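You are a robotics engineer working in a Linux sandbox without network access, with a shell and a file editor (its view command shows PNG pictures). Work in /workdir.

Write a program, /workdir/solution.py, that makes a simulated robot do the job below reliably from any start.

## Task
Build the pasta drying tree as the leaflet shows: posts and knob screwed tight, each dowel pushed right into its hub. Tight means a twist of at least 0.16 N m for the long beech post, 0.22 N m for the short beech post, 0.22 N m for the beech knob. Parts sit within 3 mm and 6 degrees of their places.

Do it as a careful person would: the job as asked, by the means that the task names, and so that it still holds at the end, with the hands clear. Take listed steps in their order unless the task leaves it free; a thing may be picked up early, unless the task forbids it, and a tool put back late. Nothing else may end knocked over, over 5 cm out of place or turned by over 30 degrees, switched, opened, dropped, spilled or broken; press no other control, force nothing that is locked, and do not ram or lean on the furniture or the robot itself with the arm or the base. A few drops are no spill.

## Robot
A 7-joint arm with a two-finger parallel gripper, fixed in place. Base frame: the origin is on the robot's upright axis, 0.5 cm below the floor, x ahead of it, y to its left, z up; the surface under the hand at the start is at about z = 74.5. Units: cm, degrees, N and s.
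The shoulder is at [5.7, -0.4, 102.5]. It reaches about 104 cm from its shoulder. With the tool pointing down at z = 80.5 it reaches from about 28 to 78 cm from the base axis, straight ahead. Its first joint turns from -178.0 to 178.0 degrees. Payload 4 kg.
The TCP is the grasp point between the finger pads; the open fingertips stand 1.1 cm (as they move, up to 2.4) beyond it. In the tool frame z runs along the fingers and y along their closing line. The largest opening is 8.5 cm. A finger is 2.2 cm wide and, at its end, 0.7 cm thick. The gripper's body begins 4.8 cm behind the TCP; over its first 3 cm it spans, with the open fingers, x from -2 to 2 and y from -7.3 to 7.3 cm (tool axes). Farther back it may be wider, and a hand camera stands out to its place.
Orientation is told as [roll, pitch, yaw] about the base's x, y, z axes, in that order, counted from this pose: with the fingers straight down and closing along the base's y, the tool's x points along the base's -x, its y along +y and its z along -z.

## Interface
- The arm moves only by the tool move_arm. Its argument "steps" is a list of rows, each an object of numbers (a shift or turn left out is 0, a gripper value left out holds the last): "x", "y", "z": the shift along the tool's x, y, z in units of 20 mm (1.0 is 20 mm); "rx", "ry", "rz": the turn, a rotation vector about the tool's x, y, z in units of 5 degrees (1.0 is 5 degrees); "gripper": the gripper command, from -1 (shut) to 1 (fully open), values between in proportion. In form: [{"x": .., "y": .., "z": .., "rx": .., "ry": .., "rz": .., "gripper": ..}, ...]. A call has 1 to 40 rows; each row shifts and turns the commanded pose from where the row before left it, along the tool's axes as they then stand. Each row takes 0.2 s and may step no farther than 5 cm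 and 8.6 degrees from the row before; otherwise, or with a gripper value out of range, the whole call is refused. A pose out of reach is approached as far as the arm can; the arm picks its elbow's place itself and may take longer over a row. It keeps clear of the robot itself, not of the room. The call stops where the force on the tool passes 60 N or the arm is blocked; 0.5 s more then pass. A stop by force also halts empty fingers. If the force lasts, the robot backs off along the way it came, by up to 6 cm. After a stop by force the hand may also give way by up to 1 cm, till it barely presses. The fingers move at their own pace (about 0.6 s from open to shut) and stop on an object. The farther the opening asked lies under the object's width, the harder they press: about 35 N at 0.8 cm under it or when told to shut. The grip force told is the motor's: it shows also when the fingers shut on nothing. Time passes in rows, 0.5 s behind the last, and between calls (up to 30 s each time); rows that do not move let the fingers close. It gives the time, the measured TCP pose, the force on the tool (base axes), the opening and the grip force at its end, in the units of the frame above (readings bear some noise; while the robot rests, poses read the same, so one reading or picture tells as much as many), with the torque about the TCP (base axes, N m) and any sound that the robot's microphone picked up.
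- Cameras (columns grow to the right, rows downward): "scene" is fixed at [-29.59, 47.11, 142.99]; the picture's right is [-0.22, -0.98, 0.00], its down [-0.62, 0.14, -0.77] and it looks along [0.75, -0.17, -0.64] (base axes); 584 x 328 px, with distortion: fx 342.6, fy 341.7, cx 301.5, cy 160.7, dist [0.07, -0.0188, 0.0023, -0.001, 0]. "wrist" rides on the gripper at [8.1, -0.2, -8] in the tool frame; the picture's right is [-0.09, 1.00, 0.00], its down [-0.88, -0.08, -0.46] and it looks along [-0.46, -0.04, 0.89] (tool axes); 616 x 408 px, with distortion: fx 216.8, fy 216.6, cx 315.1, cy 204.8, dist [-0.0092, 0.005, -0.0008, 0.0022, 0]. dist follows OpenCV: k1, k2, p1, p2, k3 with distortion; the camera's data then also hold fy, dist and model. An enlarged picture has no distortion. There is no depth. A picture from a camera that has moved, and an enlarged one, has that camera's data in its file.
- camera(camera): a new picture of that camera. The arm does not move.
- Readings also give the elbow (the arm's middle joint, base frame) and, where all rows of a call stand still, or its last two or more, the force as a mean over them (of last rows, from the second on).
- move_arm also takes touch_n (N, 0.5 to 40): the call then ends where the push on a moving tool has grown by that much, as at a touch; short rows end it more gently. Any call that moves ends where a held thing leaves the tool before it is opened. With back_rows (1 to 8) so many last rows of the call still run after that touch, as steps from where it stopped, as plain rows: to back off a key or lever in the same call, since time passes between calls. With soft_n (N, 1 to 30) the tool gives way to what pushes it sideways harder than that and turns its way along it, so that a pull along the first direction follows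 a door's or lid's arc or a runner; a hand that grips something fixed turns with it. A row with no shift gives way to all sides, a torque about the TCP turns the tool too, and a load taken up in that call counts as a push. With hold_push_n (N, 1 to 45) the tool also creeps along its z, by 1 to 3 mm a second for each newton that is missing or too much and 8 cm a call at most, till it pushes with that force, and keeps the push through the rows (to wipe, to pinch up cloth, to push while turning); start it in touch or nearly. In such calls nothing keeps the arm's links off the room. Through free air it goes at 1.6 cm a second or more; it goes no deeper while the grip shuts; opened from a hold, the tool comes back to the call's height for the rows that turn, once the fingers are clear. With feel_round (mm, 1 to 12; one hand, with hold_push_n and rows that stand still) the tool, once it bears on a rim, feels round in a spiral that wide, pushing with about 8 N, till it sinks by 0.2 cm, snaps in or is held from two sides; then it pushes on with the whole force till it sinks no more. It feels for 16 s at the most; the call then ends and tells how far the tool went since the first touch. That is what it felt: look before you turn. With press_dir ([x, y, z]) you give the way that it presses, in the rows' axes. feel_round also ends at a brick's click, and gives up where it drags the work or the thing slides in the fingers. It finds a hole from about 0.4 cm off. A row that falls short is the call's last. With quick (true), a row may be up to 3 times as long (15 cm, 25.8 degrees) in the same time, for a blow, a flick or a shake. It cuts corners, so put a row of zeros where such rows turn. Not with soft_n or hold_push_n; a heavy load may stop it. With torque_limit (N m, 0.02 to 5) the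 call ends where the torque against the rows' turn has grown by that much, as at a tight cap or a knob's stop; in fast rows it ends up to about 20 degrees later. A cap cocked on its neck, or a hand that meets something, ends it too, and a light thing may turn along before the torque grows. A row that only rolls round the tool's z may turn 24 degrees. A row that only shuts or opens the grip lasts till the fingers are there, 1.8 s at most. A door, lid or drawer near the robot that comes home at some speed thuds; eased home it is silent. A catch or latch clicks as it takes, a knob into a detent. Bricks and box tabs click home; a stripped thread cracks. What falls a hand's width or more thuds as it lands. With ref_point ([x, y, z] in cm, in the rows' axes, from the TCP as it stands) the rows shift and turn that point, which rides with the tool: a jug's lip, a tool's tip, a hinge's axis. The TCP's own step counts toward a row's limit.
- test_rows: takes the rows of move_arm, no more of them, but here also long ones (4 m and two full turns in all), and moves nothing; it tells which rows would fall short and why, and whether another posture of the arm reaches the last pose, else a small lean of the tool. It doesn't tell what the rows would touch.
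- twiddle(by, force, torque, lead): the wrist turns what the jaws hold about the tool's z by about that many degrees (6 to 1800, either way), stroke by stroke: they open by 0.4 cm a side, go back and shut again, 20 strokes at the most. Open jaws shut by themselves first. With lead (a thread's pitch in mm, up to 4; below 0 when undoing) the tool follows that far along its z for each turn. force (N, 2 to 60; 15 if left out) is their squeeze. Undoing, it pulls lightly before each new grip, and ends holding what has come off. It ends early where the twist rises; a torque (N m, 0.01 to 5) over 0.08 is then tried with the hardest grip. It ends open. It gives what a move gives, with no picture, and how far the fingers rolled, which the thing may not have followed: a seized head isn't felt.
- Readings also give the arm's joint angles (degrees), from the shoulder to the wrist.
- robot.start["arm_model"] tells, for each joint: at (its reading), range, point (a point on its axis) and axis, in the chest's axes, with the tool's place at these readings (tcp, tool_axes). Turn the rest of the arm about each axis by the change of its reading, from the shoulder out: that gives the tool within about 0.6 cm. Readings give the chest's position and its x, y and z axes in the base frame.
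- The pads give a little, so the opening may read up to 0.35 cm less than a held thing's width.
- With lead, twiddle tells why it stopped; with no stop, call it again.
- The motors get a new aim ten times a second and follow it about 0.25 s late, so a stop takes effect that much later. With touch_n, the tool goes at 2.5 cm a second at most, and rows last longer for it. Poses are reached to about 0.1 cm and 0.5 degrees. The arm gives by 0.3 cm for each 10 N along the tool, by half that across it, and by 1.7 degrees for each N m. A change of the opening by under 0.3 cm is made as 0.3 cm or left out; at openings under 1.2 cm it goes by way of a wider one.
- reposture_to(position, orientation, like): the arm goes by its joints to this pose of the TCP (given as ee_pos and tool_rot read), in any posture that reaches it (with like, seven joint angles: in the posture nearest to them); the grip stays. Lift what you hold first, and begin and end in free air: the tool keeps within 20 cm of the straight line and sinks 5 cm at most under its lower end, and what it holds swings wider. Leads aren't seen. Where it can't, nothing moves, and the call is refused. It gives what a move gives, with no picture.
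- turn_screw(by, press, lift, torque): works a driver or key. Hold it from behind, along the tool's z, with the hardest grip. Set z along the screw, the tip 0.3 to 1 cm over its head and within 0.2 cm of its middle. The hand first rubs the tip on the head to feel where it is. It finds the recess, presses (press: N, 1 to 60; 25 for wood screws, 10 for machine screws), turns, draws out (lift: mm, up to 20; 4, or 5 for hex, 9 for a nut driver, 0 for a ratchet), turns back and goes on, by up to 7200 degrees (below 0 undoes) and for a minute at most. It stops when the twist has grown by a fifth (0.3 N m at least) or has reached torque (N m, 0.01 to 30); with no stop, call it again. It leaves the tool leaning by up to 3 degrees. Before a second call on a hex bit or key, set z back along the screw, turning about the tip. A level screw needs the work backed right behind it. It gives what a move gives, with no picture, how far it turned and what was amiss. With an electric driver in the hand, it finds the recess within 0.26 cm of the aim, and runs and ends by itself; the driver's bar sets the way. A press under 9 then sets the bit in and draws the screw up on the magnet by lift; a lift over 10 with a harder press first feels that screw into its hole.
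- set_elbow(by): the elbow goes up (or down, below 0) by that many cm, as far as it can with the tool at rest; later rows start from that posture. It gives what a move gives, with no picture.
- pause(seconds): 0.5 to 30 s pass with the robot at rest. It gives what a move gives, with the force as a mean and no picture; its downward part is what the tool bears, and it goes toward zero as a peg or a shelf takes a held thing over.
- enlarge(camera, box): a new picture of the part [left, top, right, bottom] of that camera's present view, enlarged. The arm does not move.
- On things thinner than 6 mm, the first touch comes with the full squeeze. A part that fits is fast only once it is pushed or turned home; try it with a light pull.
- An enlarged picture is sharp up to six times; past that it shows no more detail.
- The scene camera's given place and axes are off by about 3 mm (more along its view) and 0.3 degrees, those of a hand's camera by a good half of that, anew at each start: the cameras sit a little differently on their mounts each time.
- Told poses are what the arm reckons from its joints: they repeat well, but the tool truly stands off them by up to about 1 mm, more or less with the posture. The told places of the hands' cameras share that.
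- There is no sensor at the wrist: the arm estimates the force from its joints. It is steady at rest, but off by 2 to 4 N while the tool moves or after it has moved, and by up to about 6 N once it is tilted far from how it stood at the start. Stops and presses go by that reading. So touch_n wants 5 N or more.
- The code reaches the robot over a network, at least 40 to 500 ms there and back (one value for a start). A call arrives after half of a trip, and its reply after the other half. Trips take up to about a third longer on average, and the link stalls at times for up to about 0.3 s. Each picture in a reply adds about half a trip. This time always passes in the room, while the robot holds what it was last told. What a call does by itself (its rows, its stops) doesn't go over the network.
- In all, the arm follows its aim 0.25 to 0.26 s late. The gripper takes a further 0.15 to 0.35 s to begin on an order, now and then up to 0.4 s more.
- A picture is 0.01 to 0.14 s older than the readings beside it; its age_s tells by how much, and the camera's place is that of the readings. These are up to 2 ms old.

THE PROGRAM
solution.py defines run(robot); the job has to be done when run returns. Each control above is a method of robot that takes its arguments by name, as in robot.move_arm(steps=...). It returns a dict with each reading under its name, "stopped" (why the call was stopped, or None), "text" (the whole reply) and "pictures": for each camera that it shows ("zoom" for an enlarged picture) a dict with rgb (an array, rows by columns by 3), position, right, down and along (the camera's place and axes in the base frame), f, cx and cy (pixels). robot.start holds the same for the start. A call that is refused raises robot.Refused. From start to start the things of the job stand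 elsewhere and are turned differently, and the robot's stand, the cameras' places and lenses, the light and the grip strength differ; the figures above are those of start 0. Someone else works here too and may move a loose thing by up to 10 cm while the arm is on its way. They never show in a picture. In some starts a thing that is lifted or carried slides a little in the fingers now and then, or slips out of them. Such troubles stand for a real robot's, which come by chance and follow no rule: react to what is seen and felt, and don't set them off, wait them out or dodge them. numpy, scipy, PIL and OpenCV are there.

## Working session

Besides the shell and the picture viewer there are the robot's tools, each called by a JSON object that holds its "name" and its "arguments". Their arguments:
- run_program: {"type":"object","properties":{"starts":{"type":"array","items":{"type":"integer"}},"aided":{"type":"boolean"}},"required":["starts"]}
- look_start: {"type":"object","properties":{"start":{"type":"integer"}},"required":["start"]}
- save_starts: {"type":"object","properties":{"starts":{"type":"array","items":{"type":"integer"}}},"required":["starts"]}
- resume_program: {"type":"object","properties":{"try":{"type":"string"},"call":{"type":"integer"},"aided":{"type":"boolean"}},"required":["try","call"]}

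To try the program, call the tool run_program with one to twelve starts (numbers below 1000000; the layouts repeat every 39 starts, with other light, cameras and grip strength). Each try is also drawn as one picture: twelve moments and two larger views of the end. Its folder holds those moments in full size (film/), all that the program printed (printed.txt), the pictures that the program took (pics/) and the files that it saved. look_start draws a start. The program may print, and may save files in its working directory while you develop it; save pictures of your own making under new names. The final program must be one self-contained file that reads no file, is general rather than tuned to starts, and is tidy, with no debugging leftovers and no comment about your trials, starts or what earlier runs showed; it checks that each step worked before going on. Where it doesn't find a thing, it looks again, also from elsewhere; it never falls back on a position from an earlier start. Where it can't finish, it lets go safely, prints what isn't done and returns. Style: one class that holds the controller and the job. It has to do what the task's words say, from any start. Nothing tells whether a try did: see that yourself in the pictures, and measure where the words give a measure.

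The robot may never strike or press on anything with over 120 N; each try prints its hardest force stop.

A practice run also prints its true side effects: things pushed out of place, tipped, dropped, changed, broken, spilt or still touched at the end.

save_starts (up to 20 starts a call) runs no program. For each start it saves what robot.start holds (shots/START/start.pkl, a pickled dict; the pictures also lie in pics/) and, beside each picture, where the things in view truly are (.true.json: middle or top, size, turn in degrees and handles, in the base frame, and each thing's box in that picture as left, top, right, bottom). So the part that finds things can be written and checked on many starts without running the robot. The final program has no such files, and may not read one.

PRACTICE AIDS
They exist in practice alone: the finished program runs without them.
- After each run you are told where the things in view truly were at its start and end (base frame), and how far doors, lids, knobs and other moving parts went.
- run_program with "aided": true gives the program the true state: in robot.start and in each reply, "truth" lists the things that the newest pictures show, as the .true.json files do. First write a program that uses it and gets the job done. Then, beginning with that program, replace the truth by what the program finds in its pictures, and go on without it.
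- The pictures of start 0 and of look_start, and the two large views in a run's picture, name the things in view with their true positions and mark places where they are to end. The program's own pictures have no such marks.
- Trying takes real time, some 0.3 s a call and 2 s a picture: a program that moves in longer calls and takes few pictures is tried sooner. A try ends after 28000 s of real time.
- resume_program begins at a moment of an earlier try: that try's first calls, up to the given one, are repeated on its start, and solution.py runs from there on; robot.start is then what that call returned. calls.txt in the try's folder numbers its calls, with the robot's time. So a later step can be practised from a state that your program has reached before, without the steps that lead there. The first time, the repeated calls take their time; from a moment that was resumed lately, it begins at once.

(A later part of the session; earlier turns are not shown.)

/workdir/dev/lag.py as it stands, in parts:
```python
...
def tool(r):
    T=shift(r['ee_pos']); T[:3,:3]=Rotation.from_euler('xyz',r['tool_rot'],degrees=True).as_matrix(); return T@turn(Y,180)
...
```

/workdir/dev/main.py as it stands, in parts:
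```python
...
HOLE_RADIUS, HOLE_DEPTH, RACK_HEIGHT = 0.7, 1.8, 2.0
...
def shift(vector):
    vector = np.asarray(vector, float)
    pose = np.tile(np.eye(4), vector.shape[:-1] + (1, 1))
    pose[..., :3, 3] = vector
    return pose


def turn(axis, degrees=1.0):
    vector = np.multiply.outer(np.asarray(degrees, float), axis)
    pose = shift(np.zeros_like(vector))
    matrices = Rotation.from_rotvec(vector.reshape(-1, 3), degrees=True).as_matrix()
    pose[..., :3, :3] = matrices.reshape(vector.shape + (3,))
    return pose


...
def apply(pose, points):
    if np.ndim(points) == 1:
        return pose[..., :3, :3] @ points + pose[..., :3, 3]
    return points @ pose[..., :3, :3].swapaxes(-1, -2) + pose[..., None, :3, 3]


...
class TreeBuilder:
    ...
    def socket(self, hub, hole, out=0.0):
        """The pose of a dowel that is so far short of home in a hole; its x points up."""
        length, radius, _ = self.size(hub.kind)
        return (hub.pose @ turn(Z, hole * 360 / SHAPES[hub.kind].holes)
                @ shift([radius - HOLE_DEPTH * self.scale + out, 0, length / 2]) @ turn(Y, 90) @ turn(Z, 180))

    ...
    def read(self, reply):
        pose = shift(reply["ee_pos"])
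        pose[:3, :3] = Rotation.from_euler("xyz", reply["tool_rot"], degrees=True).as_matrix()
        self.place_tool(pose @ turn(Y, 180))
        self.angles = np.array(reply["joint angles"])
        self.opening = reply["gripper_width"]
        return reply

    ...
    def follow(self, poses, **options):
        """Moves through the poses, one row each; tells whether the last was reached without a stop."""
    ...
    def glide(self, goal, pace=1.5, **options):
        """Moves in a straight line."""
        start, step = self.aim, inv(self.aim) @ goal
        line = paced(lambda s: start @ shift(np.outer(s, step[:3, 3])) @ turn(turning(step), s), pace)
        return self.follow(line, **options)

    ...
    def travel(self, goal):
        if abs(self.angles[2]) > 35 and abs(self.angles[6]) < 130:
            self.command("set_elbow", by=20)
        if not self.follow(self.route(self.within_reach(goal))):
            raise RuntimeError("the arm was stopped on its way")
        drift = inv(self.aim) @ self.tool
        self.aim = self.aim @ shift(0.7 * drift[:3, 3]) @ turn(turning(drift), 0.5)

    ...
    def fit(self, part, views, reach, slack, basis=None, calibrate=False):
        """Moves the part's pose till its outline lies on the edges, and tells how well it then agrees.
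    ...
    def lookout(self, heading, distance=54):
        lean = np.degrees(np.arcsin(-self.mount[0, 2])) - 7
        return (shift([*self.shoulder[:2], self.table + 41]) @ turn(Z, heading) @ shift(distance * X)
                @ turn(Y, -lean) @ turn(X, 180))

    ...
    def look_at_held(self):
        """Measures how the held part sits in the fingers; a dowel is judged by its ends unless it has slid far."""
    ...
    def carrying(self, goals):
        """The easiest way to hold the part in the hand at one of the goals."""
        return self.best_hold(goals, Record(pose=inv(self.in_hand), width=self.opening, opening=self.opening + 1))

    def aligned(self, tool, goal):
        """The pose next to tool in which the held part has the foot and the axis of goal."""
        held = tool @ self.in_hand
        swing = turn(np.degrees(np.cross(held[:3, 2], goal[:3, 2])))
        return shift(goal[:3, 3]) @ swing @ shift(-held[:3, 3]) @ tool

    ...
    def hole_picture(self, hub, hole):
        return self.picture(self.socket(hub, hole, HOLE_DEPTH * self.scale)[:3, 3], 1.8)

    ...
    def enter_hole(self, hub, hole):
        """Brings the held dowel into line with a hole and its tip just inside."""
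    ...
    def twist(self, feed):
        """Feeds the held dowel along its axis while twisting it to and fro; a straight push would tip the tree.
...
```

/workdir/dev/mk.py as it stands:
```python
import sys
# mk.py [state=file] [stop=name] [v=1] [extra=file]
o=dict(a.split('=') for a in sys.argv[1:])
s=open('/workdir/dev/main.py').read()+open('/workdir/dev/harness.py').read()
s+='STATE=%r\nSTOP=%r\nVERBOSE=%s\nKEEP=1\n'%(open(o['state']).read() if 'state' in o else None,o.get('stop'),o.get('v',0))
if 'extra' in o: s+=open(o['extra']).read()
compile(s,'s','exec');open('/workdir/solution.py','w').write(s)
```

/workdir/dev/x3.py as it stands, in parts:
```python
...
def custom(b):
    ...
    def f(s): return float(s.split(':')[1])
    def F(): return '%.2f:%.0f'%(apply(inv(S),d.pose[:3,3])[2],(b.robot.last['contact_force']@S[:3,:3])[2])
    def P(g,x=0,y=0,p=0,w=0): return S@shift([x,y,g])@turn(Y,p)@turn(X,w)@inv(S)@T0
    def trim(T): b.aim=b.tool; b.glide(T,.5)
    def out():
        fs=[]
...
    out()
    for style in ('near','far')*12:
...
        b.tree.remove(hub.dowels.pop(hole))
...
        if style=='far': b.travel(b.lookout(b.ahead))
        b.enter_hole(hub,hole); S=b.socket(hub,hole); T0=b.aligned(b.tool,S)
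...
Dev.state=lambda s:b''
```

```bash
cd /workdir
python - <<'E'
s=open('dev/x3.py').read()
a=s.index("    res={}"); e=s.index("Dev.state")
s=s[:a]+'''    def out():
        fs=[]
        for k in range(14):
            b.twist(-.45); o=F(); fs.append(f(o))
            if float(o.split(':')[0])>1.9 and f(o)>-3: break
        else: raise KeyboardInterrupt
        return min(fs)
    out()
    for style in ('near','far')*12:
        b.glide(P(2.8),.3)
        b.tree.remove(hub.dowels.pop(hole))
        b.glide(shift(1.5*S[:3,2])@b.aim); b.glide(shift(6*Z)@b.aim); q=apply(inv(S),d.pose[:3,3])
        if style=='far': b.travel(b.lookout(b.ahead))
        b.enter_hole(hub,hole); S=b.socket(hub,hole); T0=b.aligned(b.tool,S)
        b.twist(.3); b.twist(.3)
        print('X',style,q.round(1),F(),out(),end=' again ')
        trim(P(2.1)); b.glide(P(1.2),.2); print(F(),end=' ')
        if f(F())<3: b.twist(.7); print(F(),end=' '); b.twist(.7); print(F(),end=' ')
        print(out())
'''+s[e:]
open('dev/x3.py','w').write(s)
E
python dev/mk.py state=$(ls runs/044_start829/state_stack_knob*) extra=dev/x3.py
```

```text
(no output)
```

{"name": "resume_program", "arguments": {"try": "046_start829", "call": 276}}

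```text
start 829: the program ran to its end; ended at 2516 s after 580 calls; force stops 0; side effects: tree short dowel is still touched; picture: runs/056_start829/film.png
truly, at the start (base frame, cm): marble base middle [47.8, 25.3, 75.7], turned -70.0 degrees; green hub middle [31.8, 16.9, 75.4], turned -140.0 degrees; short dowel middle [33.6, 62.6, 76.0], turned -23.0 degrees; short dowel middle [36.6, 61.3, 76.0], turned -23.0 degrees; short dowel middle [39.4, 60.2, 76.0], turned -23.0 degrees; short dowel middle [42.6, 58.9, 76.0], turned -23.0 degrees; short dowel middle [45.6, 57.6, 76.0], turned -23.0 degrees; red hub middle [33.6, 39.5, 75.4], turned 76.0 degrees; long dowel middle [63.6, 4.8, 76.0], turned -57.0 degrees; long dowel middle [65.2, 2.2, 76.0], turned -57.0 degrees; long dowel middle [67.1, -0.6, 76.0], turned -57.0 degrees; long dowel middle [68.9, -3.3, 76.0], turned -57.0 degrees; long dowel middle [70.7, -6.0, 76.0], turned -57.0 degrees; long dowel middle [72.5, -8.7, 76.0], turned -57.0 degrees; long beech post middle [60.8, 19.2, 75.8], turned -114.0 degrees; short beech post middle [53.0, 52.0, 75.8], turned -142.0 degrees
truly, at the end (base frame, cm): marble base middle [47.4, 27.4, 75.7], turned -117.0 degrees; green hub middle [47.4, 27.4, 90.3], turned 178.0 degrees; short dowel middle [36.6, 61.3, 76.0], turned -23.0 degrees; short dowel middle [39.4, 60.2, 76.0], turned -23.0 degrees; short dowel middle [42.6, 58.9, 76.0], turned -23.0 degrees; short dowel middle [54.2, 32.5, 90.2], turned -51.0 degrees; red hub middle [47.3, 27.4, 100.7], turned 10.0 degrees; long dowel middle [63.6, 4.8, 76.0], turned -57.0 degrees; long dowel middle [65.2, 2.2, 76.0], turned -57.0 degrees; long dowel middle [67.1, -0.6, 76.0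], turned -57.0 degrees; long dowel middle [68.9, -3.3, 76.0], turned -57.0 degrees; long dowel middle [70.7, -6.0, 76.0], turned -57.0 degrees; long dowel middle [72.5, -8.7, 76.0], turned -57.0 degrees; long beech post middle [47.4, 27.4, 84.5], turned 156.0 degrees; short beech post middle [47.4, 27.4, 97.4], turned -84.0 degrees; beech knob middle [47.4, 27.4, 104.3], turned 138.0 degrees
```

```bash
cd /workdir && grep -a "^X\|CRASH\|Error" $(ls -d runs/* | tail -1)/printed.txt | sed 's/0\.\([0-9]\)/.\1/g; s/  */ /g' | cut -c1-120
```

```text
X (np.float64(.04249749656836599), np.True_)
X near [ 6.1 -0. 4.4] .83:-2 -1.0 again 1.17:1 .51:-0 -.12:2 -1.0
X far [6. .1 4.4] .88:1 -1.0 again 1.16:-0 .46:-1 .00:4 -1.0
X near [6.1 .1 4.4] .85:-1 -.0 again 1.16:1 .50:-1 -.09:2 -1.0
X far [6. .1 4.4] .82:-1 .0 again 1.19:1 .52:-0 -.08:3 -1.0
X near [5.9 .1 4.4] 1.02:5 -5.0 again 1.50:8 -3.0
X far [5.9 .1 4.2] 1.03:5 -5.0 again 1.48:6 .0
X near [5.9 .1 4.3] 1.07:5 -5.0 again 1.17:1 .50:1 .03:6 -1.0
X far [6.1 .1 4.4] 1.04:4 -4.0 again 1.13:1 .55:0 .01:5 -1.0
X near [6. .2 4.4] 1.03:5 -5.0 again 1.49:7 1.0
X far [ 6. -0. 4.3] 1.02:6 -5.0 again 1.23:0 .55:-0 .07:5 -1.0
X near [6. 0. 4.5] 1.15:4 -4.0 again 1.16:1 .54:1 .04:6 -.0
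X far [5.9 .1 4.3] 1.18:4 -4.0 again 1.39:7 -3.0
X near [6. .1 4.3] .74:1 -1.0 again 1.18:2 .53:-0 .12:6 -1.0
X far [ 6.4 -.1 4.5] 1.15:5 -7.0 again 1.57:9 -2.0
X near [ 6.1 -.1 4.4] .93:1 .0 again 1.23:1 .52:1 .14:7 .0
X far [ 6.3 -.2 4.5] 1.08:5 -4.0 again 1.46:7 -2.0
X near [ 6.1 -0. 4.4] 1.10:7 -4.0 again 1.48:8 -3.0
X far [ 6.1 -.1 4.4] 1.20:7 -5.0 again 1.27:4 -1.0
X near [ 6.1 -0. 4.4] 1.08:6 -5.0 again 1.29:2 .60:2 .07:6 -2.0
X far [6.1 .1 4.3] 1.24:8 -2.0 again 1.23:2 .53:1 .09:6 -4.0
X near [ 6.4 -.4 4.5] 1.12:5 -5.0 again 1.32:7 -3.0
X far [ 6.1 -.1 4.4] 1.10:7 -5.0 again 1.60:10 1.0
X near [ 6. -0. 4.4] 1.15:7 -5.0 again 1.45:9 -3.0
X far [6. .1 4.2] 1.12:6 -.0 again 1.48:7 -2.0
```

```bash
cd /workdir && python - <<'E'
s=open('dev/x3.py').read()
a=s.index("    for style in ('near','far')"); e=s.index("Dev.state")
s=s[:a]+'''    res={}
    try:
      for i,(stop,end) in enumerate(((2.0,1.2),(2.8,1.2),(2.0,1.5),(2.8,1.5),(2.3,1.2))*8):
        b.glide(P(3.2),.4); trim(P(3.0))
        if i%5==0: b.fit(hub,[b.hole_picture(hub,hole)],.6,[.1,.1,.02,0,0,1]); S=b.socket(hub,hole); T0=b.aligned(b.tool,S)
        trim(P(stop)); b.glide(P(end),.2); b.twist(end-.85); o=F()
        res.setdefault((stop,end),[]).append('%s/%.0f'%(o.split(':')[1],out()))
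    finally:
      for k,v in res.items(): print('X',k,*v)
'''+s[e:]
open('dev/x3.py','w').write(s)
E
python dev/mk.py state=$(ls runs/044_start829/state_stack_knob*) extra=dev/x3.py
```

```text
(no output)
```

{"name": "resume_program", "arguments": {"try": "046_start829", "call": 276}}

```text
start 829: the program ran to its end; ended at 1951 s after 351 calls; force stops 0; side effects: tree short dowel is still touched; picture: runs/057_start829/film.png
truly, at the start (base frame, cm): marble base middle [47.8, 25.3, 75.7], turned -70.0 degrees; green hub middle [31.8, 16.9, 75.4], turned -140.0 degrees; short dowel middle [33.6, 62.6, 76.0], turned -23.0 degrees; short dowel middle [36.6, 61.3, 76.0], turned -23.0 degrees; short dowel middle [39.4, 60.2, 76.0], turned -23.0 degrees; short dowel middle [42.6, 58.9, 76.0], turned -23.0 degrees; short dowel middle [45.6, 57.6, 76.0], turned -23.0 degrees; red hub middle [33.6, 39.5, 75.4], turned 76.0 degrees; long dowel middle [63.6, 4.8, 76.0], turned -57.0 degrees; long dowel middle [65.2, 2.2, 76.0], turned -57.0 degrees; long dowel middle [67.1, -0.6, 76.0], turned -57.0 degrees; long dowel middle [68.9, -3.3, 76.0], turned -57.0 degrees; long dowel middle [70.7, -6.0, 76.0], turned -57.0 degrees; long dowel middle [72.5, -8.7, 76.0], turned -57.0 degrees; long beech post middle [60.8, 19.2, 75.8], turned -114.0 degrees; short beech post middle [53.0, 52.0, 75.8], turned -142.0 degrees
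truly, at the end (base frame, cm): marble base middle [44.9, 25.6, 75.7], turned -103.0 degrees; green hub middle [45.0, 25.6, 90.3], turned -173.0 degrees; short dowel middle [33.6, 62.6, 76.0], turned -23.0 degrees; short dowel middle [36.6, 61.3, 76.0], turned -23.0 degrees; short dowel middle [39.4, 60.2, 76.0], turned -23.0 degrees; short dowel middle [42.6, 58.9, 76.0], turned -23.0 degrees; short dowel middle [51.4, 31.7, 90.3], turned 132.0 degrees; red hub middle [44.9, 25.6, 100.7], turned 19.0 degrees; long dowel middle [63.6, 4.8, 76.0], turned -57.0 degrees; long dowel middle [65.2, 2.2, 76.0], turned -57.0 degrees; long dowel middle [67.1, -0.6, 76.0], turned -57.0 degrees; long dowel middle [68.9, -3.3, 76.0], turned -57.0 degrees; long dowel middle [70.7, -6.0, 76.0], turned -57.0 degrees; long dowel middle [72.5, -8.7, 76.0], turned -57.0 degrees; long beech post middle [44.9, 25.6, 84.5], turned 165.0 degrees; short beech post middle [44.9, 25.6, 97.4], turned -74.0 degrees
```

```bash
cd /workdir && grep -a "^X\|CRASH\|Error" $(ls -d runs/* | tail -1)/printed.txt | sed 's/0\.\([0-9]\)/.\1/g; s/  */ /g' | cut -c1-160
```

```text
X (np.float64(.049075410959346755), np.True_)
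X (2.0, 1.2) -0/-1 1/-1 7/-2 -1/-1 -0/-1 -0/-1 -0/-1 0/-1
X (2.8, 1.2) 0/-1 1/-1 -1/-1 0/0 -1/-1 0/-1 0/0 1/0
X (2.0, 1.5) 0/0 -0/-1 -0/0 0/-0 1/0 1/0 0/1 0/-0
X (2.8, 1.5) 0/-1 1/-0 1/-0 1/-1 -1/-1 2/-0 0/-1 -0/-1
X (2.3, 1.2) -0/-1 -0/-1 1/-1 8/1 1/0 -0/0 1/-0 0/-1
```

```bash
cd /workdir && python - <<'E'
s=open('dev/x3.py').read()
a=s.index("      for i,(stop,end)"); e=s.index("    finally:")
s=s[:a]+'''      def R(a,g): 
        ax=shift(hub.pose[:3,3]); return shift((ax@turn(Z,a)@inv(ax)@S@shift(g*Z)-S@shift(g*Z))[:3,3])@P(g)
      for i,style in enumerate(('slow','fast','above','left','right')*6):
        b.glide(P(7.5),1.5)
        if style=='slow': b.glide(P(3.2),.2)
        if style=='fast': b.follow([P(5.3),P(3.2)])
        if style=='above': b.glide(P(3.2,6.5),1.5); b.glide(P(3.2),.4)
        if style in('left','right'):
            a=50 if style=='left' else -50
            b.glide(R(a,7.5),1.5); b.glide(R(a,3.8),.5); b.follow([R(k,3.8) for k in np.linspace(a,0,8)])
        trim(P(3.0))
        if i%5==0: b.fit(hub,[b.hole_picture(hub,hole)],.6,[.1,.1,.02,0,0,1]); S=b.socket(hub,hole); T0=b.aligned(b.tool,S)
        trim(P(2.3)); b.glide(P(1.4),.2); b.twist(.55); o=F()
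        res.setdefault(style,[]).append('%s/%.0f'%(o.split(':')[1],out()))
'''+s[e:]
open('dev/x3.py','w').write(s)
E
python dev/mk.py state=$(ls runs/044_start829/state_stack_knob*) extra=dev/x3.py
```

```text
(no output)
```

{"name": "resume_program", "arguments": {"try": "046_start829", "call": 276}}

```text
start 829: the program ran to its end; ended at 1884 s after 326 calls; force stops 4, the hardest at 74 N; side effects: tree short dowel is still touched; tree hub red is still touched; picture: runs/058_start829/film.png
truly, at the start (base frame, cm): marble base middle [47.8, 25.3, 75.7], turned -70.0 degrees; green hub middle [31.8, 16.9, 75.4], turned -140.0 degrees; short dowel middle [33.6, 62.6, 76.0], turned -23.0 degrees; short dowel middle [36.6, 61.3, 76.0], turned -23.0 degrees; short dowel middle [39.4, 60.2, 76.0], turned -23.0 degrees; short dowel middle [42.6, 58.9, 76.0], turned -23.0 degrees; short dowel middle [45.6, 57.6, 76.0], turned -23.0 degrees; red hub middle [33.6, 39.5, 75.4], turned 76.0 degrees; long dowel middle [63.6, 4.8, 76.0], turned -57.0 degrees; long dowel middle [65.2, 2.2, 76.0], turned -57.0 degrees; long dowel middle [67.1, -0.6, 76.0], turned -57.0 degrees; long dowel middle [68.9, -3.3, 76.0], turned -57.0 degrees; long dowel middle [70.7, -6.0, 76.0], turned -57.0 degrees; long dowel middle [72.5, -8.7, 76.0], turned -57.0 degrees; long beech post middle [60.8, 19.2, 75.8], turned -114.0 degrees; short beech post middle [53.0, 52.0, 75.8], turned -142.0 degrees
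truly, at the end (base frame, cm): marble base middle [49.0, 28.8, 76.0], turned -5.0 degrees; green hub middle [48.9, 28.3, 90.6], turned 35.0 degrees; short dowel middle [33.6, 62.6, 76.0], turned -23.0 degrees; short dowel middle [36.6, 61.3, 76.0], turned -23.0 degrees; short dowel middle [39.4, 60.2, 76.0], turned -23.0 degrees; short dowel middle [42.6, 58.9, 76.0], turned -23.0 degrees; short dowel middle [53.2, 32.9, 91.8], turned -127.0 degrees; red hub middle [48.9, 27.9, 100.9], turned -134.0 degrees; long dowel middle [63.6, 4.8, 76.0], turned -57.0 degrees; long dowel middle [65.2, 2.2, 76.0], turned -57.0 degrees; long dowel middle [67.1, -0.6, 76.0], turned -57.0 degrees; long dowel middle [68.9, -3.3, 76.0], turned -57.0 degrees; long dowel middle [70.7, -6.0, 76.0], turned -57.0 degrees; long dowel middle [72.5, -8.7, 76.0], turned -57.0 degrees; long beech post middle [49.0, 28.5, 84.8], turned 13.0 degrees; short beech post middle [49.0, 28.0, 97.7], turned 135.0 degrees
```

```bash
cd /workdir && grep -a "^X\|CRASH\|Error" $(ls -d runs/* | tail -1)/printed.txt | sed 's/0\.\([0-9]\)/.\1/g; s/  */ /g' | cut -c1-160
```

```text
X (np.float64(.06502041289930816), np.True_)
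X slow 6/-3 6/-5 6/-7 0/-0 1/-1 6/4
X fast 7/-4 6/-5 6/-3 2/-1 1/-1 2/2
X above 8/-5 5/-3 7/-7 0/0 3/-1 9/6
X left 4/-4 6/-5 7/-5 1/-0 -0/-1 3/4
X right 7/-4 6/-5 7/6 0/0 1/1 2/0
```

```bash
cd /workdir && python - <<'E'
s=open('dev/x3.py').read()
a=s.index("      def R(a,g)"); e=s.index("    finally:")
s=s[:a]+'''      def enter(rub):
        depth=HOLE_DEPTH*b.scale; stand_off=b.socket(hub,hole,depth+2.4)
        b.travel(b.carrying([stand_off]).tool@shift(b.in_hand[:3,:3]@[1.2,1.55*b.scale,0]))
        b.look_at_held(); b.trim(b.aligned(b.tool,stand_off))
        if b.fit(hub,[b.hole_picture(hub,hole)],.6,[.1,.1,.02,0,0,1])<.5: raise KeyboardInterrupt
        for gap in (.5,.2): b.trim(b.aligned(b.tool,b.socket(hub,hole,depth+gap)))
        hub.dowels[hole]=d; b.tree.append(d)
        A=lambda g,x: b.aligned(b.aim,b.socket(hub,hole,depth-g)@shift(x*X))
        if rub: b.follow([A(g,x) for g,x in ((-.1,0),(0,0),(.1,0),(.17,-.04),(.24,-.08),(.31,-.12),(.38,-.16),(.42,-.16),(.42,-.08),(.42,0))])
        else: b.glide(A(.3,0),.2)
      for i,style in enumerate(('plain','rub')*26):
        b.glide(P(2.8),.3); b.tree.remove(hub.dowels.pop(hole))
        b.glide(shift(1.5*S[:3,2]+6*Z)@b.aim)
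        enter(style=='rub'); S=b.socket(hub,hole); T0=b.aligned(b.tool,S)
        b.twist(.45); o=F()
        res.setdefault(style,[]).append('%s/%.0f'%(o.split(':')[1],out()))
'''+s[e:]
open('dev/x3.py','w').write(s)
E
python dev/mk.py state=$(ls runs/044_start829/state_stack_knob*) extra=dev/x3.py
```

```text
(no output)
```

{"name": "resume_program", "arguments": {"try": "046_start829", "call": 276}}

```text
start 829: the program ran to its end; ended at 2513 s after 726 calls; force stops 0; side effects: tree short dowel is still touched; picture: runs/059_start829/film.png
truly, at the start (base frame, cm): marble base middle [47.8, 25.3, 75.7], turned -70.0 degrees; green hub middle [31.8, 16.9, 75.4], turned -140.0 degrees; short dowel middle [33.6, 62.6, 76.0], turned -23.0 degrees; short dowel middle [36.6, 61.3, 76.0], turned -23.0 degrees; short dowel middle [39.4, 60.2, 76.0], turned -23.0 degrees; short dowel middle [42.6, 58.9, 76.0], turned -23.0 degrees; short dowel middle [45.6, 57.6, 76.0], turned -23.0 degrees; red hub middle [33.6, 39.5, 75.4], turned 76.0 degrees; long dowel middle [63.6, 4.8, 76.0], turned -57.0 degrees; long dowel middle [65.2, 2.2, 76.0], turned -57.0 degrees; long dowel middle [67.1, -0.6, 76.0], turned -57.0 degrees; long dowel middle [68.9, -3.3, 76.0], turned -57.0 degrees; long dowel middle [70.7, -6.0, 76.0], turned -57.0 degrees; long dowel middle [72.5, -8.7, 76.0], turned -57.0 degrees; long beech post middle [60.8, 19.2, 75.8], turned -114.0 degrees; short beech post middle [53.0, 52.0, 75.8], turned -142.0 degrees
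truly, at the end (base frame, cm): marble base middle [46.8, 26.0, 75.7], turned -116.0 degrees; green hub middle [46.9, 25.9, 90.3], turned 174.0 degrees; short dowel middle [36.6, 61.3, 76.0], turned -23.0 degrees; short dowel middle [39.4, 60.2, 76.0], turned -23.0 degrees; short dowel middle [42.6, 58.9, 76.0], turned -23.0 degrees; short dowel middle [54.3, 30.4, 90.3], turned 119.0 degrees; red hub middle [46.8, 26.0, 100.7], turned 6.0 degrees; long dowel middle [63.6, 4.8, 76.0], turned -57.0 degrees; long dowel middle [65.2, 2.2, 76.0], turned -57.0 degrees; long dowel middle [67.1, -0.6, 76.0], turned -57.0 degrees; long dowel middle [68.9, -3.3, 76.0], turned -57.0 degrees; long dowel middle [70.7, -6.0, 76.0], turned -57.0 degrees; long dowel middle [72.5, -8.7, 76.0], turned -57.0 degrees; long beech post middle [46.8, 26.0, 84.5], turned 152.0 degrees; short beech post middle [46.8, 26.0, 97.4], turned -87.0 degrees; beech knob middle [46.8, 26.0, 104.3], turned 134.0 degrees
```

```bash
cd /workdir && grep -a "^X\|CRASH\|Error" $(ls -d runs/* | tail -1)/printed.txt | sed 's/0\.\([0-9]\)/.\1/g; s/  */ /g' | cut -c1-220
```

```text
X (np.float64(.04195772535970832), np.True_)
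X plain 5/-4 0/-0 -1/-1 1/-2 6/-3 1/0 5/-6 4/-4 6/-5 6/-4 5/-3 7/-4 6/-4 7/-4 8/-3 1/1 7/-3 8/-5 7/-3 8/-1 7/-1 0/1 6/-3 7/-2 6/-4 6/-3
X rub 5/-5 4/-4 -1/1 6/-5 6/-5 5/-4 5/-4 7/-5 5/-4 6/-3 4/-5 1/0 6/-5 9/-5 8/-3 2/0 7/-5 1/1 9/-2 6/-4 5/-4 7/-4 8/-5 8/-4 7/-4 6/-1
```

```bash
cd /workdir && cp dev/main.py solution.py && wc -l dev/main.py && sed -n 1,420p dev/main.py
```

```text
1371 dev/main.py
"""Builds the pasta drying tree.

Every part is a solid of revolution. The hand camera finds the parts by colour in a top-down map
and then places them exactly by fitting their outlines to the colour edges in its pictures.
Poses are 4 x 4 matrices in the base frame (cm); a part's origin is its foot, its z is its axis.
"""
from contextlib import suppress
from types import SimpleNamespace as Record

import cv2
import numpy as np
from numpy.linalg import inv, norm
from scipy import ndimage
from scipy.spatial.transform import Rotation

X, Y, Z = np.eye(3)
HIDDEN, TABLE, GREY, WOOD, RED, GREEN = range(6)


def post_profile(length):
    return [(0, 1.9), (1.6, 1.9), (2.6, 1.3), (length - 1.4, 1.3), (length - 0.6, 1.7), (length, 1.7)]


def rod_profile(length, radius, chamfer):
    return [(0, radius - chamfer), (chamfer, radius), (length - chamfer, radius), (length, radius - chamfer)]


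def shape(colour, profile, stud=0.0, holes=0, thread=0.0, grips=()):
    """A kind of part at nominal size.

    profile: (height, radius) corners. thread: how far the part has to be screwed down.
    grips: (height, the hand's slant from square toward the part's top), the handiest first.
    """
    return Record(colour=colour, profile=np.array([(0, 0), *profile, (profile[-1][0], 0)], float),
                  stud=stud, holes=holes, thread=thread, grips=grips)


SHAPES = {
    "base": shape(GREY, rod_profile(2.2, 8.48, 0.1), stud=1.2),
    "green hub": shape(GREEN, rod_profile(2.8, 2.94, 0.1), holes=5, grips=[(1.9, 90)]),
    "red hub": shape(RED, rod_profile(2.8, 2.94, 0.1), holes=6, grips=[(1.9, 90)]),
    "long post": shape(WOOD, post_profile(12.5), stud=3.8, thread=0.4,
                       grips=[(12.2, 90), (6.8, 30), (6.8, 22), (6.8, 14)]),
    "short post": shape(WOOD, post_profile(7.5), stud=3.8, thread=0.4,
                        grips=[(7.2, 90), (4.35, 30), (4.35, 22), (4.35, 14)]),
    "long dowel": shape(WOOD, rod_profile(16.5, 0.6, 0.12),
                        grips=[(7, 6), (5.7, 0), (7, 12), (5.7, -6), (9.5, 16), (9.5, 22)]),
    "short dowel": shape(WOOD, rod_profile(11.5, 0.6, 0.12), grips=[(6.9, 10), (6.9, 6), (6.9, 16), (6.9, 22)]),
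    "knob": shape(WOOD, [(0, 1.4), (1.35, 1.4), (2.15, 1.95), (2.95, 2.1), (3.85, 1.75), (4.25, 1.05), (4.35, 0.6)],
                  thread=0.85, grips=[(2.9, 90)]),
}
TRUNK = ("long post", "green hub", "short post", "red hub", "knob")
BRANCHES = (("short dowel", "green hub"), ("long dowel", "red hub"))
HOLE_RADIUS, HOLE_DEPTH, RACK_HEIGHT = 0.7, 1.8, 2.0
THREAD_LEAD, TIGHT, TIGHT_ENOUGH = 1.25, 0.33, 0.26

UPPER_ARM, FOREARM, HAND = 42.08, 31.43, 30.95
REACH = 72.2
MAP_CELL, MAP_CELLS = 0.3, 450
WIDE_OPEN, GRIP_POINT = 8.5, 1.15
TWIST = 24
ATTEMPTS = 6
OUTLOOKS = ((0, 54), (7, 60), (-7, 46))
CASTS = np.array([(0, 0), (9, 5), (-9, -5), (9, -5), (-9, 5), (0, 10), (0, -10)]) / 100 + (0.01, -0.02)


def new_part(kind, pose):
    return Record(identity=object(), kind=kind, pose=pose, holes=0, dowels={})


def shift(vector):
    vector = np.asarray(vector, float)
    pose = np.tile(np.eye(4), vector.shape[:-1] + (1, 1))
    pose[..., :3, 3] = vector
    return pose


def turn(axis, degrees=1.0):
    vector = np.multiply.outer(np.asarray(degrees, float), axis)
    pose = shift(np.zeros_like(vector))
    matrices = Rotation.from_rotvec(vector.reshape(-1, 3), degrees=True).as_matrix()
    pose[..., :3, :3] = matrices.reshape(vector.shape + (3,))
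    return pose


def turning(pose):
    """The rotation vector of a pose, in degrees."""
    return Rotation.from_matrix(pose[..., :3, :3]).as_rotvec(degrees=True)


def apply(pose, points):
    if np.ndim(points) == 1:
        return pose[..., :3, :3] @ points + pose[..., :3, 3]
    return points @ pose[..., :3, :3].swapaxes(-1, -2) + pose[..., None, :3, 3]


def unit(vectors):
    return vectors / np.maximum(norm(vectors, axis=-1, keepdims=True), 1e-9)


def bearing(vector):
    return np.degrees(np.arctan2(vector[..., 1], vector[..., 0]))


def excess(value, limit):
    return np.maximum(value - limit, 0)


def fingertip(opening):
    """How far the fingertips stand beyond the TCP."""
    return 2.4 - 1.3 * (max(opening, 0) / 8.5) ** 2.4


def gaps(points, cylinders):
    """Signed distances from points to cylinders given as rows of foot, axis, length and radius."""
    foot, axis, length, radius = cylinders[:, :3], cylinders[:, 3:6], cylinders[:, 6], cylinders[:, 7]
    along = points @ axis.T - (foot * axis).sum(1)
    squared = (points ** 2).sum(-1, keepdims=True) - 2 * points @ foot.T + (foot ** 2).sum(1)
    beside = np.sqrt(excess(squared, along ** 2)) - radius
    beyond = np.maximum(-along, along - length)
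    return np.hypot(excess(beside, 0), excess(beyond, 0)) + np.minimum(np.maximum(beside, beyond), 0)


def paced(poses_at, pace):
    """Rows along a path (a function of 0..1), at most pace cm each, that start and end gently."""
    fine = np.linspace(0, 1, 30)
    poses = poses_at(fine)
    steps = inv(poses[:-1]) @ poses[1:]
    effort = np.cumsum(np.maximum(norm(steps[:, :3, 3], axis=1) / pace, norm(turning(steps), axis=1) / 7) + 1e-6)
    count = int(np.ceil(effort[-1])) + 2
    speed = np.minimum(np.minimum(np.arange(1, count + 1), np.arange(count, 0, -1)), 3)
    return poses_at(np.interp(np.cumsum(speed) / speed.sum() * effort[-1], np.r_[0, effort], fine))


class TreeBuilder:
    """The arm's controller, its vision and the job. A step that goes wrong raises RuntimeError."""

    def __init__(self, robot):
        self.robot = robot
        start = robot.start
        points = np.array(start["arm_model"]["point"])
        self.shoulder = np.array(start["chest position"]) + [*points[0, :2], points[1, 2]]
        self.held = self.in_hand = self.swing = None
        self.read(start)
        self.aim = self.tool
        self.lens = start["pictures"]["wrist"]
        self.mount = inv(self.tool) @ self.camera_pose(self.lens)
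        self.mount_error = np.eye(4)
        self.neutral = CASTS[0]
        self.dowel_lightness = 1.0
        self.scale = 1.0
        self.table = 74.5
        self.ahead = bearing(self.tool[:3, 3] - self.shoulder)
        self.sector = self.ahead + np.array([-26, 26])
        self.tree = []
        self.loose = []
        self.racks = []
        self.letdowns = []
        self.walls = np.empty((0, 8))
        self.ground = None

    # ---------------------------------------------------------------- parts

    def profile(self, kind):
        return SHAPES[kind].profile.T * self.scale

    def size(self, kind):
        """Length, radius and stud length."""
        heights, radii = self.profile(kind)
        return heights[-1], radii.max(), SHAPES[kind].stud * self.scale

    def slender(self, kind):
        length, radius, _ = self.size(kind)
        return length > 3 * radius

    def middle(self, part):
        return apply(part.pose, self.size(part.kind)[0] / 2 * Z)

    def mounted(self, kind):
        return next((part for part in self.tree if part.kind == kind), None)

    def top(self, part):
        return apply(part.pose, self.size(part.kind)[0] * Z)

    def girth(self, kind, height):
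        heights, radii = self.profile(kind)
        return np.interp(height, heights[1:-1], radii[1:-1], left=0, right=0)

    def cylinders(self, parts):
        rows = []
        for part in parts:
            length, radius, stud = self.size(part.kind)
            rows.append([*part.pose[:3, 3], *part.pose[:3, 2], length, radius])
            if stud:
                rows.append([*apply(part.pose, length * Z), *part.pose[:3, 2], stud, 0.4])
        return np.reshape(rows, (-1, 8))

    def balls(self, kind):
        """Spheres (centre, radius) along a part's axis that roughly fill it."""
        length, radius, stud = self.size(kind)
        inset = min(radius, length / 2)
        body = np.linspace(inset, length - inset, int(length / 1.2) + 1)
        return np.array([(0, 0, h, radius) for h in body] + [(0, 0, length + h, 0.4) for h in np.arange(0.5, stud)])

    def lying(self, kind, spot, heading, floor):
        """The pose in which a part rests on its side with its middle over spot."""
        heights, radii = self.profile(kind)
        fine = np.linspace(0, heights[-1], 50)
        balance = np.average(fine, weights=self.girth(kind, fine) ** 2)
        tilts = np.radians(np.arange(-15, 15, 0.1))[:, None]
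        lifts = (radii * np.cos(tilts) - (heights - balance) * np.sin(tilts)).max(1)
        tilt = tilts[lifts.argmin(), 0]
        level = floor + lifts.min() + (heights[-1] / 2 - balance) * np.sin(tilt)
        return (shift([*spot[:2], level]) @ turn(Z, heading) @ turn(Y, 90 - np.degrees(tilt))
                @ shift(-heights[-1] / 2 * Z))

    def socket(self, hub, hole, out=0.0):
        """The pose of a dowel that is so far short of home in a hole; its x points up."""
        length, radius, _ = self.size(hub.kind)
        return (hub.pose @ turn(Z, hole * 360 / SHAPES[hub.kind].holes)
                @ shift([radius - HOLE_DEPTH * self.scale + out, 0, length / 2]) @ turn(Y, 90) @ turn(Z, 180))

    # ---------------------------------------------------------------- arm model

    def wrist(self, poses):
        return poses[..., :3, 3] - HAND * poses[..., :3, 2] - self.shoulder

    def joints(self, poses):
        """Joint angles with the elbow straight up."""
        wrist = self.wrist(poses)
        span = norm(wrist, axis=-1)
        elbow = np.arccos(np.clip((span ** 2 - UPPER_ARM ** 2 - FOREARM ** 2) / (2 * UPPER_ARM * FOREARM), -1, 1))
        lift = np.arccos(wrist[..., 2] / span)
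        lift -= np.arctan2(FOREARM * np.sin(elbow), UPPER_ARM + FOREARM * np.cos(elbow))
        swing, lift, elbow = bearing(wrist), np.degrees(lift), np.degrees(elbow)
        hand = turn(Y, -lift - elbow) @ turn(Z, -swing) @ poses
        bend = np.degrees(np.arccos(np.clip(hand[..., 2, 2], -1, 1)))
        return np.stack([swing, lift, 0 * lift, elbow, -bearing(hand[..., :3, 2]), bend, bearing(hand[..., 2, :3])], -1)

    def pose_at(self, joints):
        swing, lift, _, elbow, twist, bend, roll = joints.T
        return (shift(self.shoulder) @ turn(Z, swing) @ turn(Y, lift) @ shift(UPPER_ARM * Z) @ turn(Y, elbow)
                @ shift(FOREARM * Z) @ turn(Z, -twist) @ turn(Y, bend) @ shift(HAND * Z) @ turn(Z, 180 - roll))

    def strain(self, poses):
        """A cost that is small in easy postures and above 1 where the arm cannot follow."""
        span = norm(self.wrist(poses), axis=-1)
        twist, bend, roll = np.moveaxis(np.abs(self.joints(poses))[..., 4:], -1, 0)
        roll_limit = np.interp(span, [58, 70], [180, 166])
        hard = (4 * excess(span, REACH) + excess(26.5, span) + excess(bend, 112) / 2 + excess(8, bend) / 4
                + excess(twist, 125) / 10 + excess(roll, roll_limit) / 2)
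        return hard + excess(span, 66) / 60 + excess(25, bend) / 100 + excess(roll, 90) / 400 + roll / 4000

    def wound_up(self):
        """Whether the shoulder has swung round to its far side, where its first joint soon runs out."""
        return self.angles[1] < -10 or abs(self.angles[0] - self.joints(self.tool)[0]) > 110

    def within_reach(self, pose):
        """The pose, drawn level toward the shoulder as far as the arm's length demands."""
        wrist = self.wrist(pose)
        allowed = np.sqrt(max(REACH ** 2 - wrist[2] ** 2, 100))
        return shift(-unit(wrist * [1, 1, 0]) * excess(norm(wrist[:2]), allowed)) @ pose

    def hand_balls(self, opening):
        """Spheres (centre, radius) in the tool frame that fill the hand and what it holds."""
        half, tip = opening / 2, fingertip(opening)
        side = np.array([(0.75, half + 0.35, tip - 0.35, 0.35), (-0.75, half + 0.35, tip - 0.35, 0.35),
                         (0, half + 0.7, tip - 2, 1), (0, half + 1.2, tip - 3.8, 1.3), (0, half + 1.6, tip - 5.5, 1.7),
                         (0, 3.6 + opening / 5, -6.5, 2), (0, 1.5, -7, 2.2), (5.8, 3.3, -15, 2.2)])
        centre = [(0, 0, -h, 3.8) for h in (11, 13, 15, 18, 21, 24)] + [(0, 0, -28, 4.8), (0, 0, -32, 4.8)]
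        fittings = [(8.4, 0, -9.8, 2.3), (5.8, 0, -14.5, 2.4), (-4.1, 0, -9.5, 1.4), (-4.1, 0, -11.5, 1.4)]
        balls = np.vstack([side, side * [1, -1, 1, 1], centre, fittings])
        if self.held:
            load = self.balls(self.held.kind)
            balls = np.vstack([balls, np.column_stack([apply(self.in_hand, load[:, :3]), load[:, 3]])])
        return balls

    def clearances(self, poses, opening, ignore=None):
        """For each pose, the hand's distance from each obstacle."""
        parts = [part for part in self.tree + self.loose if part is not ignore]
        fixtures = [[0, 0, self.table - 50, *Z, 50, 300], [*self.shoulder[:2], 0, *Z, self.shoulder[2] + 6, 11]]
        obstacles = np.vstack([self.cylinders(parts), fixtures, self.walls])
        balls = self.hand_balls(opening)
        return np.array([(gaps(apply(pose, balls[:, :3]), obstacles) - balls[:, 3:]).min(0) for pose in poses])

    def crowding(self, pose, opening, ignore):
        """A cost that is small where the hand has room and above 1 where it would hit something."""
        room = self.clearances([pose], opening, ignore)
        return (6 * excess(0.15, room) + 0.04 * excess(2, room) ** 2).sum()

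    # ---------------------------------------------------------------- motion

    def read(self, reply):
        pose = shift(reply["ee_pos"])
        pose[:3, :3] = Rotation.from_euler("xyz", reply["tool_rot"], degrees=True).as_matrix()
        self.place_tool(pose @ turn(Y, 180))
        self.angles = np.array(reply["joint angles"])
        self.opening = reply["gripper_width"]
        return reply

    def place_tool(self, pose):
        self.tool = pose
        if self.held:
            self.held.pose = pose @ self.in_hand

    def command(self, name, **arguments):
        """A control that moves the arm by itself, so that the commanded pose has to be read anew."""
        reply = self.read(getattr(self.robot, name)(**arguments))
        self.aim = self.tool
        return reply

    def follow(self, poses, **options):
        """Moves through the poses, one row each; tells whether the last was reached without a stop."""
        for first in range(0, len(poses), 40):
            chunk = np.array([self.aim, *poses[first:first + 40]])
            steps = inv(chunk[:-1]) @ chunk[1:]
            rows = np.column_stack([steps[:, :3, 3] / 2, turning(steps) / 5]).tolist()
            reply = self.command("move_arm", steps=[dict(zip(("x", "y", "z", "rx", "ry", "rz"), row)) for row in rows],
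                                 **options)
            lost = self.opening < 0.4 or ("left the tool" in reply["text"] and self.held not in self.tree)
            if self.held and lost:
                kind, self.held = self.held.kind, None
                raise RuntimeError(f"the {kind} slipped out of the fingers")
            if reply["stopped"] or "out of reach" in reply["text"]:
                return False
            self.aim = chunk[-1]
        return True

    def glide(self, goal, pace=1.5, **options):
        """Moves in a straight line."""
        start, step = self.aim, inv(self.aim) @ goal
        line = paced(lambda s: start @ shift(np.outer(s, step[:3, 3])) @ turn(turning(step), s), pace)
        return self.follow(line, **options)

    def trim(self, goal):
        """Takes out what the measured pose still lacks of a goal close by."""
        self.aim = self.tool
        self.glide(goal, 0.5)

    def route(self, goal):
        """Rows to the goal that keep clear of everything known, going over or round it where needed."""
        def legs(stops, pace):
            joints = [self.joints(pose) for pose in stops]
            for angles, near in zip(joints, (self.angles, joints[0], joints[3])):
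                angles[6] += 360 * np.round((near[6] - angles[6]) / 360)
            for angles in joints[1:3]:
                angles[5] = min(angles[5], 110)
            return np.concatenate([paced(lambda s: self.pose_at(a + np.outer(s, b - a)), pace)
                                   for a, b in zip(joints, joints[1:]) if np.abs(b - a).max() > 0.2] + [[goal]])

        wanted = np.minimum(self.clearances([self.aim, goal], self.opening).min(0), 2.5) - 0.2
        low, high = max(self.aim[2, 3], goal[2, 3]), self.table + 46
        chance = np.random.default_rng(0)
        best = (np.inf, None)
        for trial in range(80):
            ends = [self.aim, goal]
            if trial:
                level = min(low + 4 * (trial - 1), high) if trial < 10 else low + chance.random() * (high - low)
                spread = 0 if trial < 10 else 7
                ends = [self.within_reach(shift([*chance.normal(0, spread, 2), level - end[2, 3]]) @ end)
                        for end in ends]
            stops = [self.aim, *ends, goal]
            lack = excess(wanted, self.clearances(legs(stops, 2.0), self.opening)).max()
            best = min(best, (lack, stops), key=lambda option: option[0])
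            if lack < 0.01 * trial + 0.01:
                break
        if best[0] > 1.8:
            raise RuntimeError("there is no clear way for the arm")
        return legs(best[1], 2.5)

    def travel(self, goal):
        if abs(self.angles[2]) > 35 and abs(self.angles[6]) < 130:
            self.command("set_elbow", by=20)
        if not self.follow(self.route(self.within_reach(goal))):
            raise RuntimeError("the arm was stopped on its way")
        drift = inv(self.aim) @ self.tool
        self.aim = self.aim @ shift(0.7 * drift[:3, 3]) @ turn(turning(drift), 0.5)

    def grip(self, opening):
        if abs(opening - self.opening) > 0.2:
            self.read(self.robot.move_arm(steps=[{"gripper": float(np.clip(opening / 4.25 - 1, -1, 1))}]))

    def back_off(self, distance):
        self.glide(self.within_reach(self.aim @ shift(-distance * Z)))

    # ---------------------------------------------------------------- pictures

    @staticmethod
    def camera_pose(picture):
        pose = shift(picture["position"])
        axes = np.column_stack([picture["right"], picture["down"], picture["along"]])
        pose[:3, :3] = Rotation.from_matrix(axes).as_matrix()
        return pose

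    def picture(self, centre=None, radius=None):
        """A view from the hand camera with its pixels sorted by colour, enlarged round centre if given."""
        frame = np.array(self.lens["rgb"].shape[1::-1], float)
        half, spot = frame / 2, frame / 2
        if centre is not None:
            ray = apply(inv(self.tool @ self.mount @ self.mount_error), centre)
            span = self.lens["f"] * radius * norm(ray) / ray[2] ** 2
            half = np.clip(span, 20, half)
            spot = np.clip(ray[:2] / ray[2] * self.lens["f"] + [self.lens["cx"], self.lens["cy"]], half, frame - half)
        box = np.clip([spot - half, spot + half], 0, frame).ravel().tolist()
        return self.view(self.robot.enlarge(camera="wrist", box=box)["pictures"]["zoom"])

    def view(self, picture):
        view = Record(pose=self.camera_pose(picture), f=picture["f"], centre=np.array([picture["cx"], picture["cy"]]),
                      rgb=cv2.GaussianBlur(picture["rgb"].astype(np.float32), (0, 0), 0.7))
        self.place_tool(view.pose @ inv(self.mount))
        view.tint = np.log((view.rgb[..., ::2] + 8) / (view.rgb[..., 1:2] + 8))
        view.hand = self.hand_mask(view)
        self.sort_colours(view)
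        return view

    def sort_colours(self, view):
        red, blue = np.moveaxis(view.tint - self.neutral, -1, 0)
        # In a highlight on wood the red channel is clipped, which would make it look green.
        red = np.where(view.rgb[..., 0] > 243, np.maximum(red, excess(0, blue)), red)
        hue, strength = np.degrees(np.arctan2(blue, red)) % 360, np.hypot(red, blue)
```

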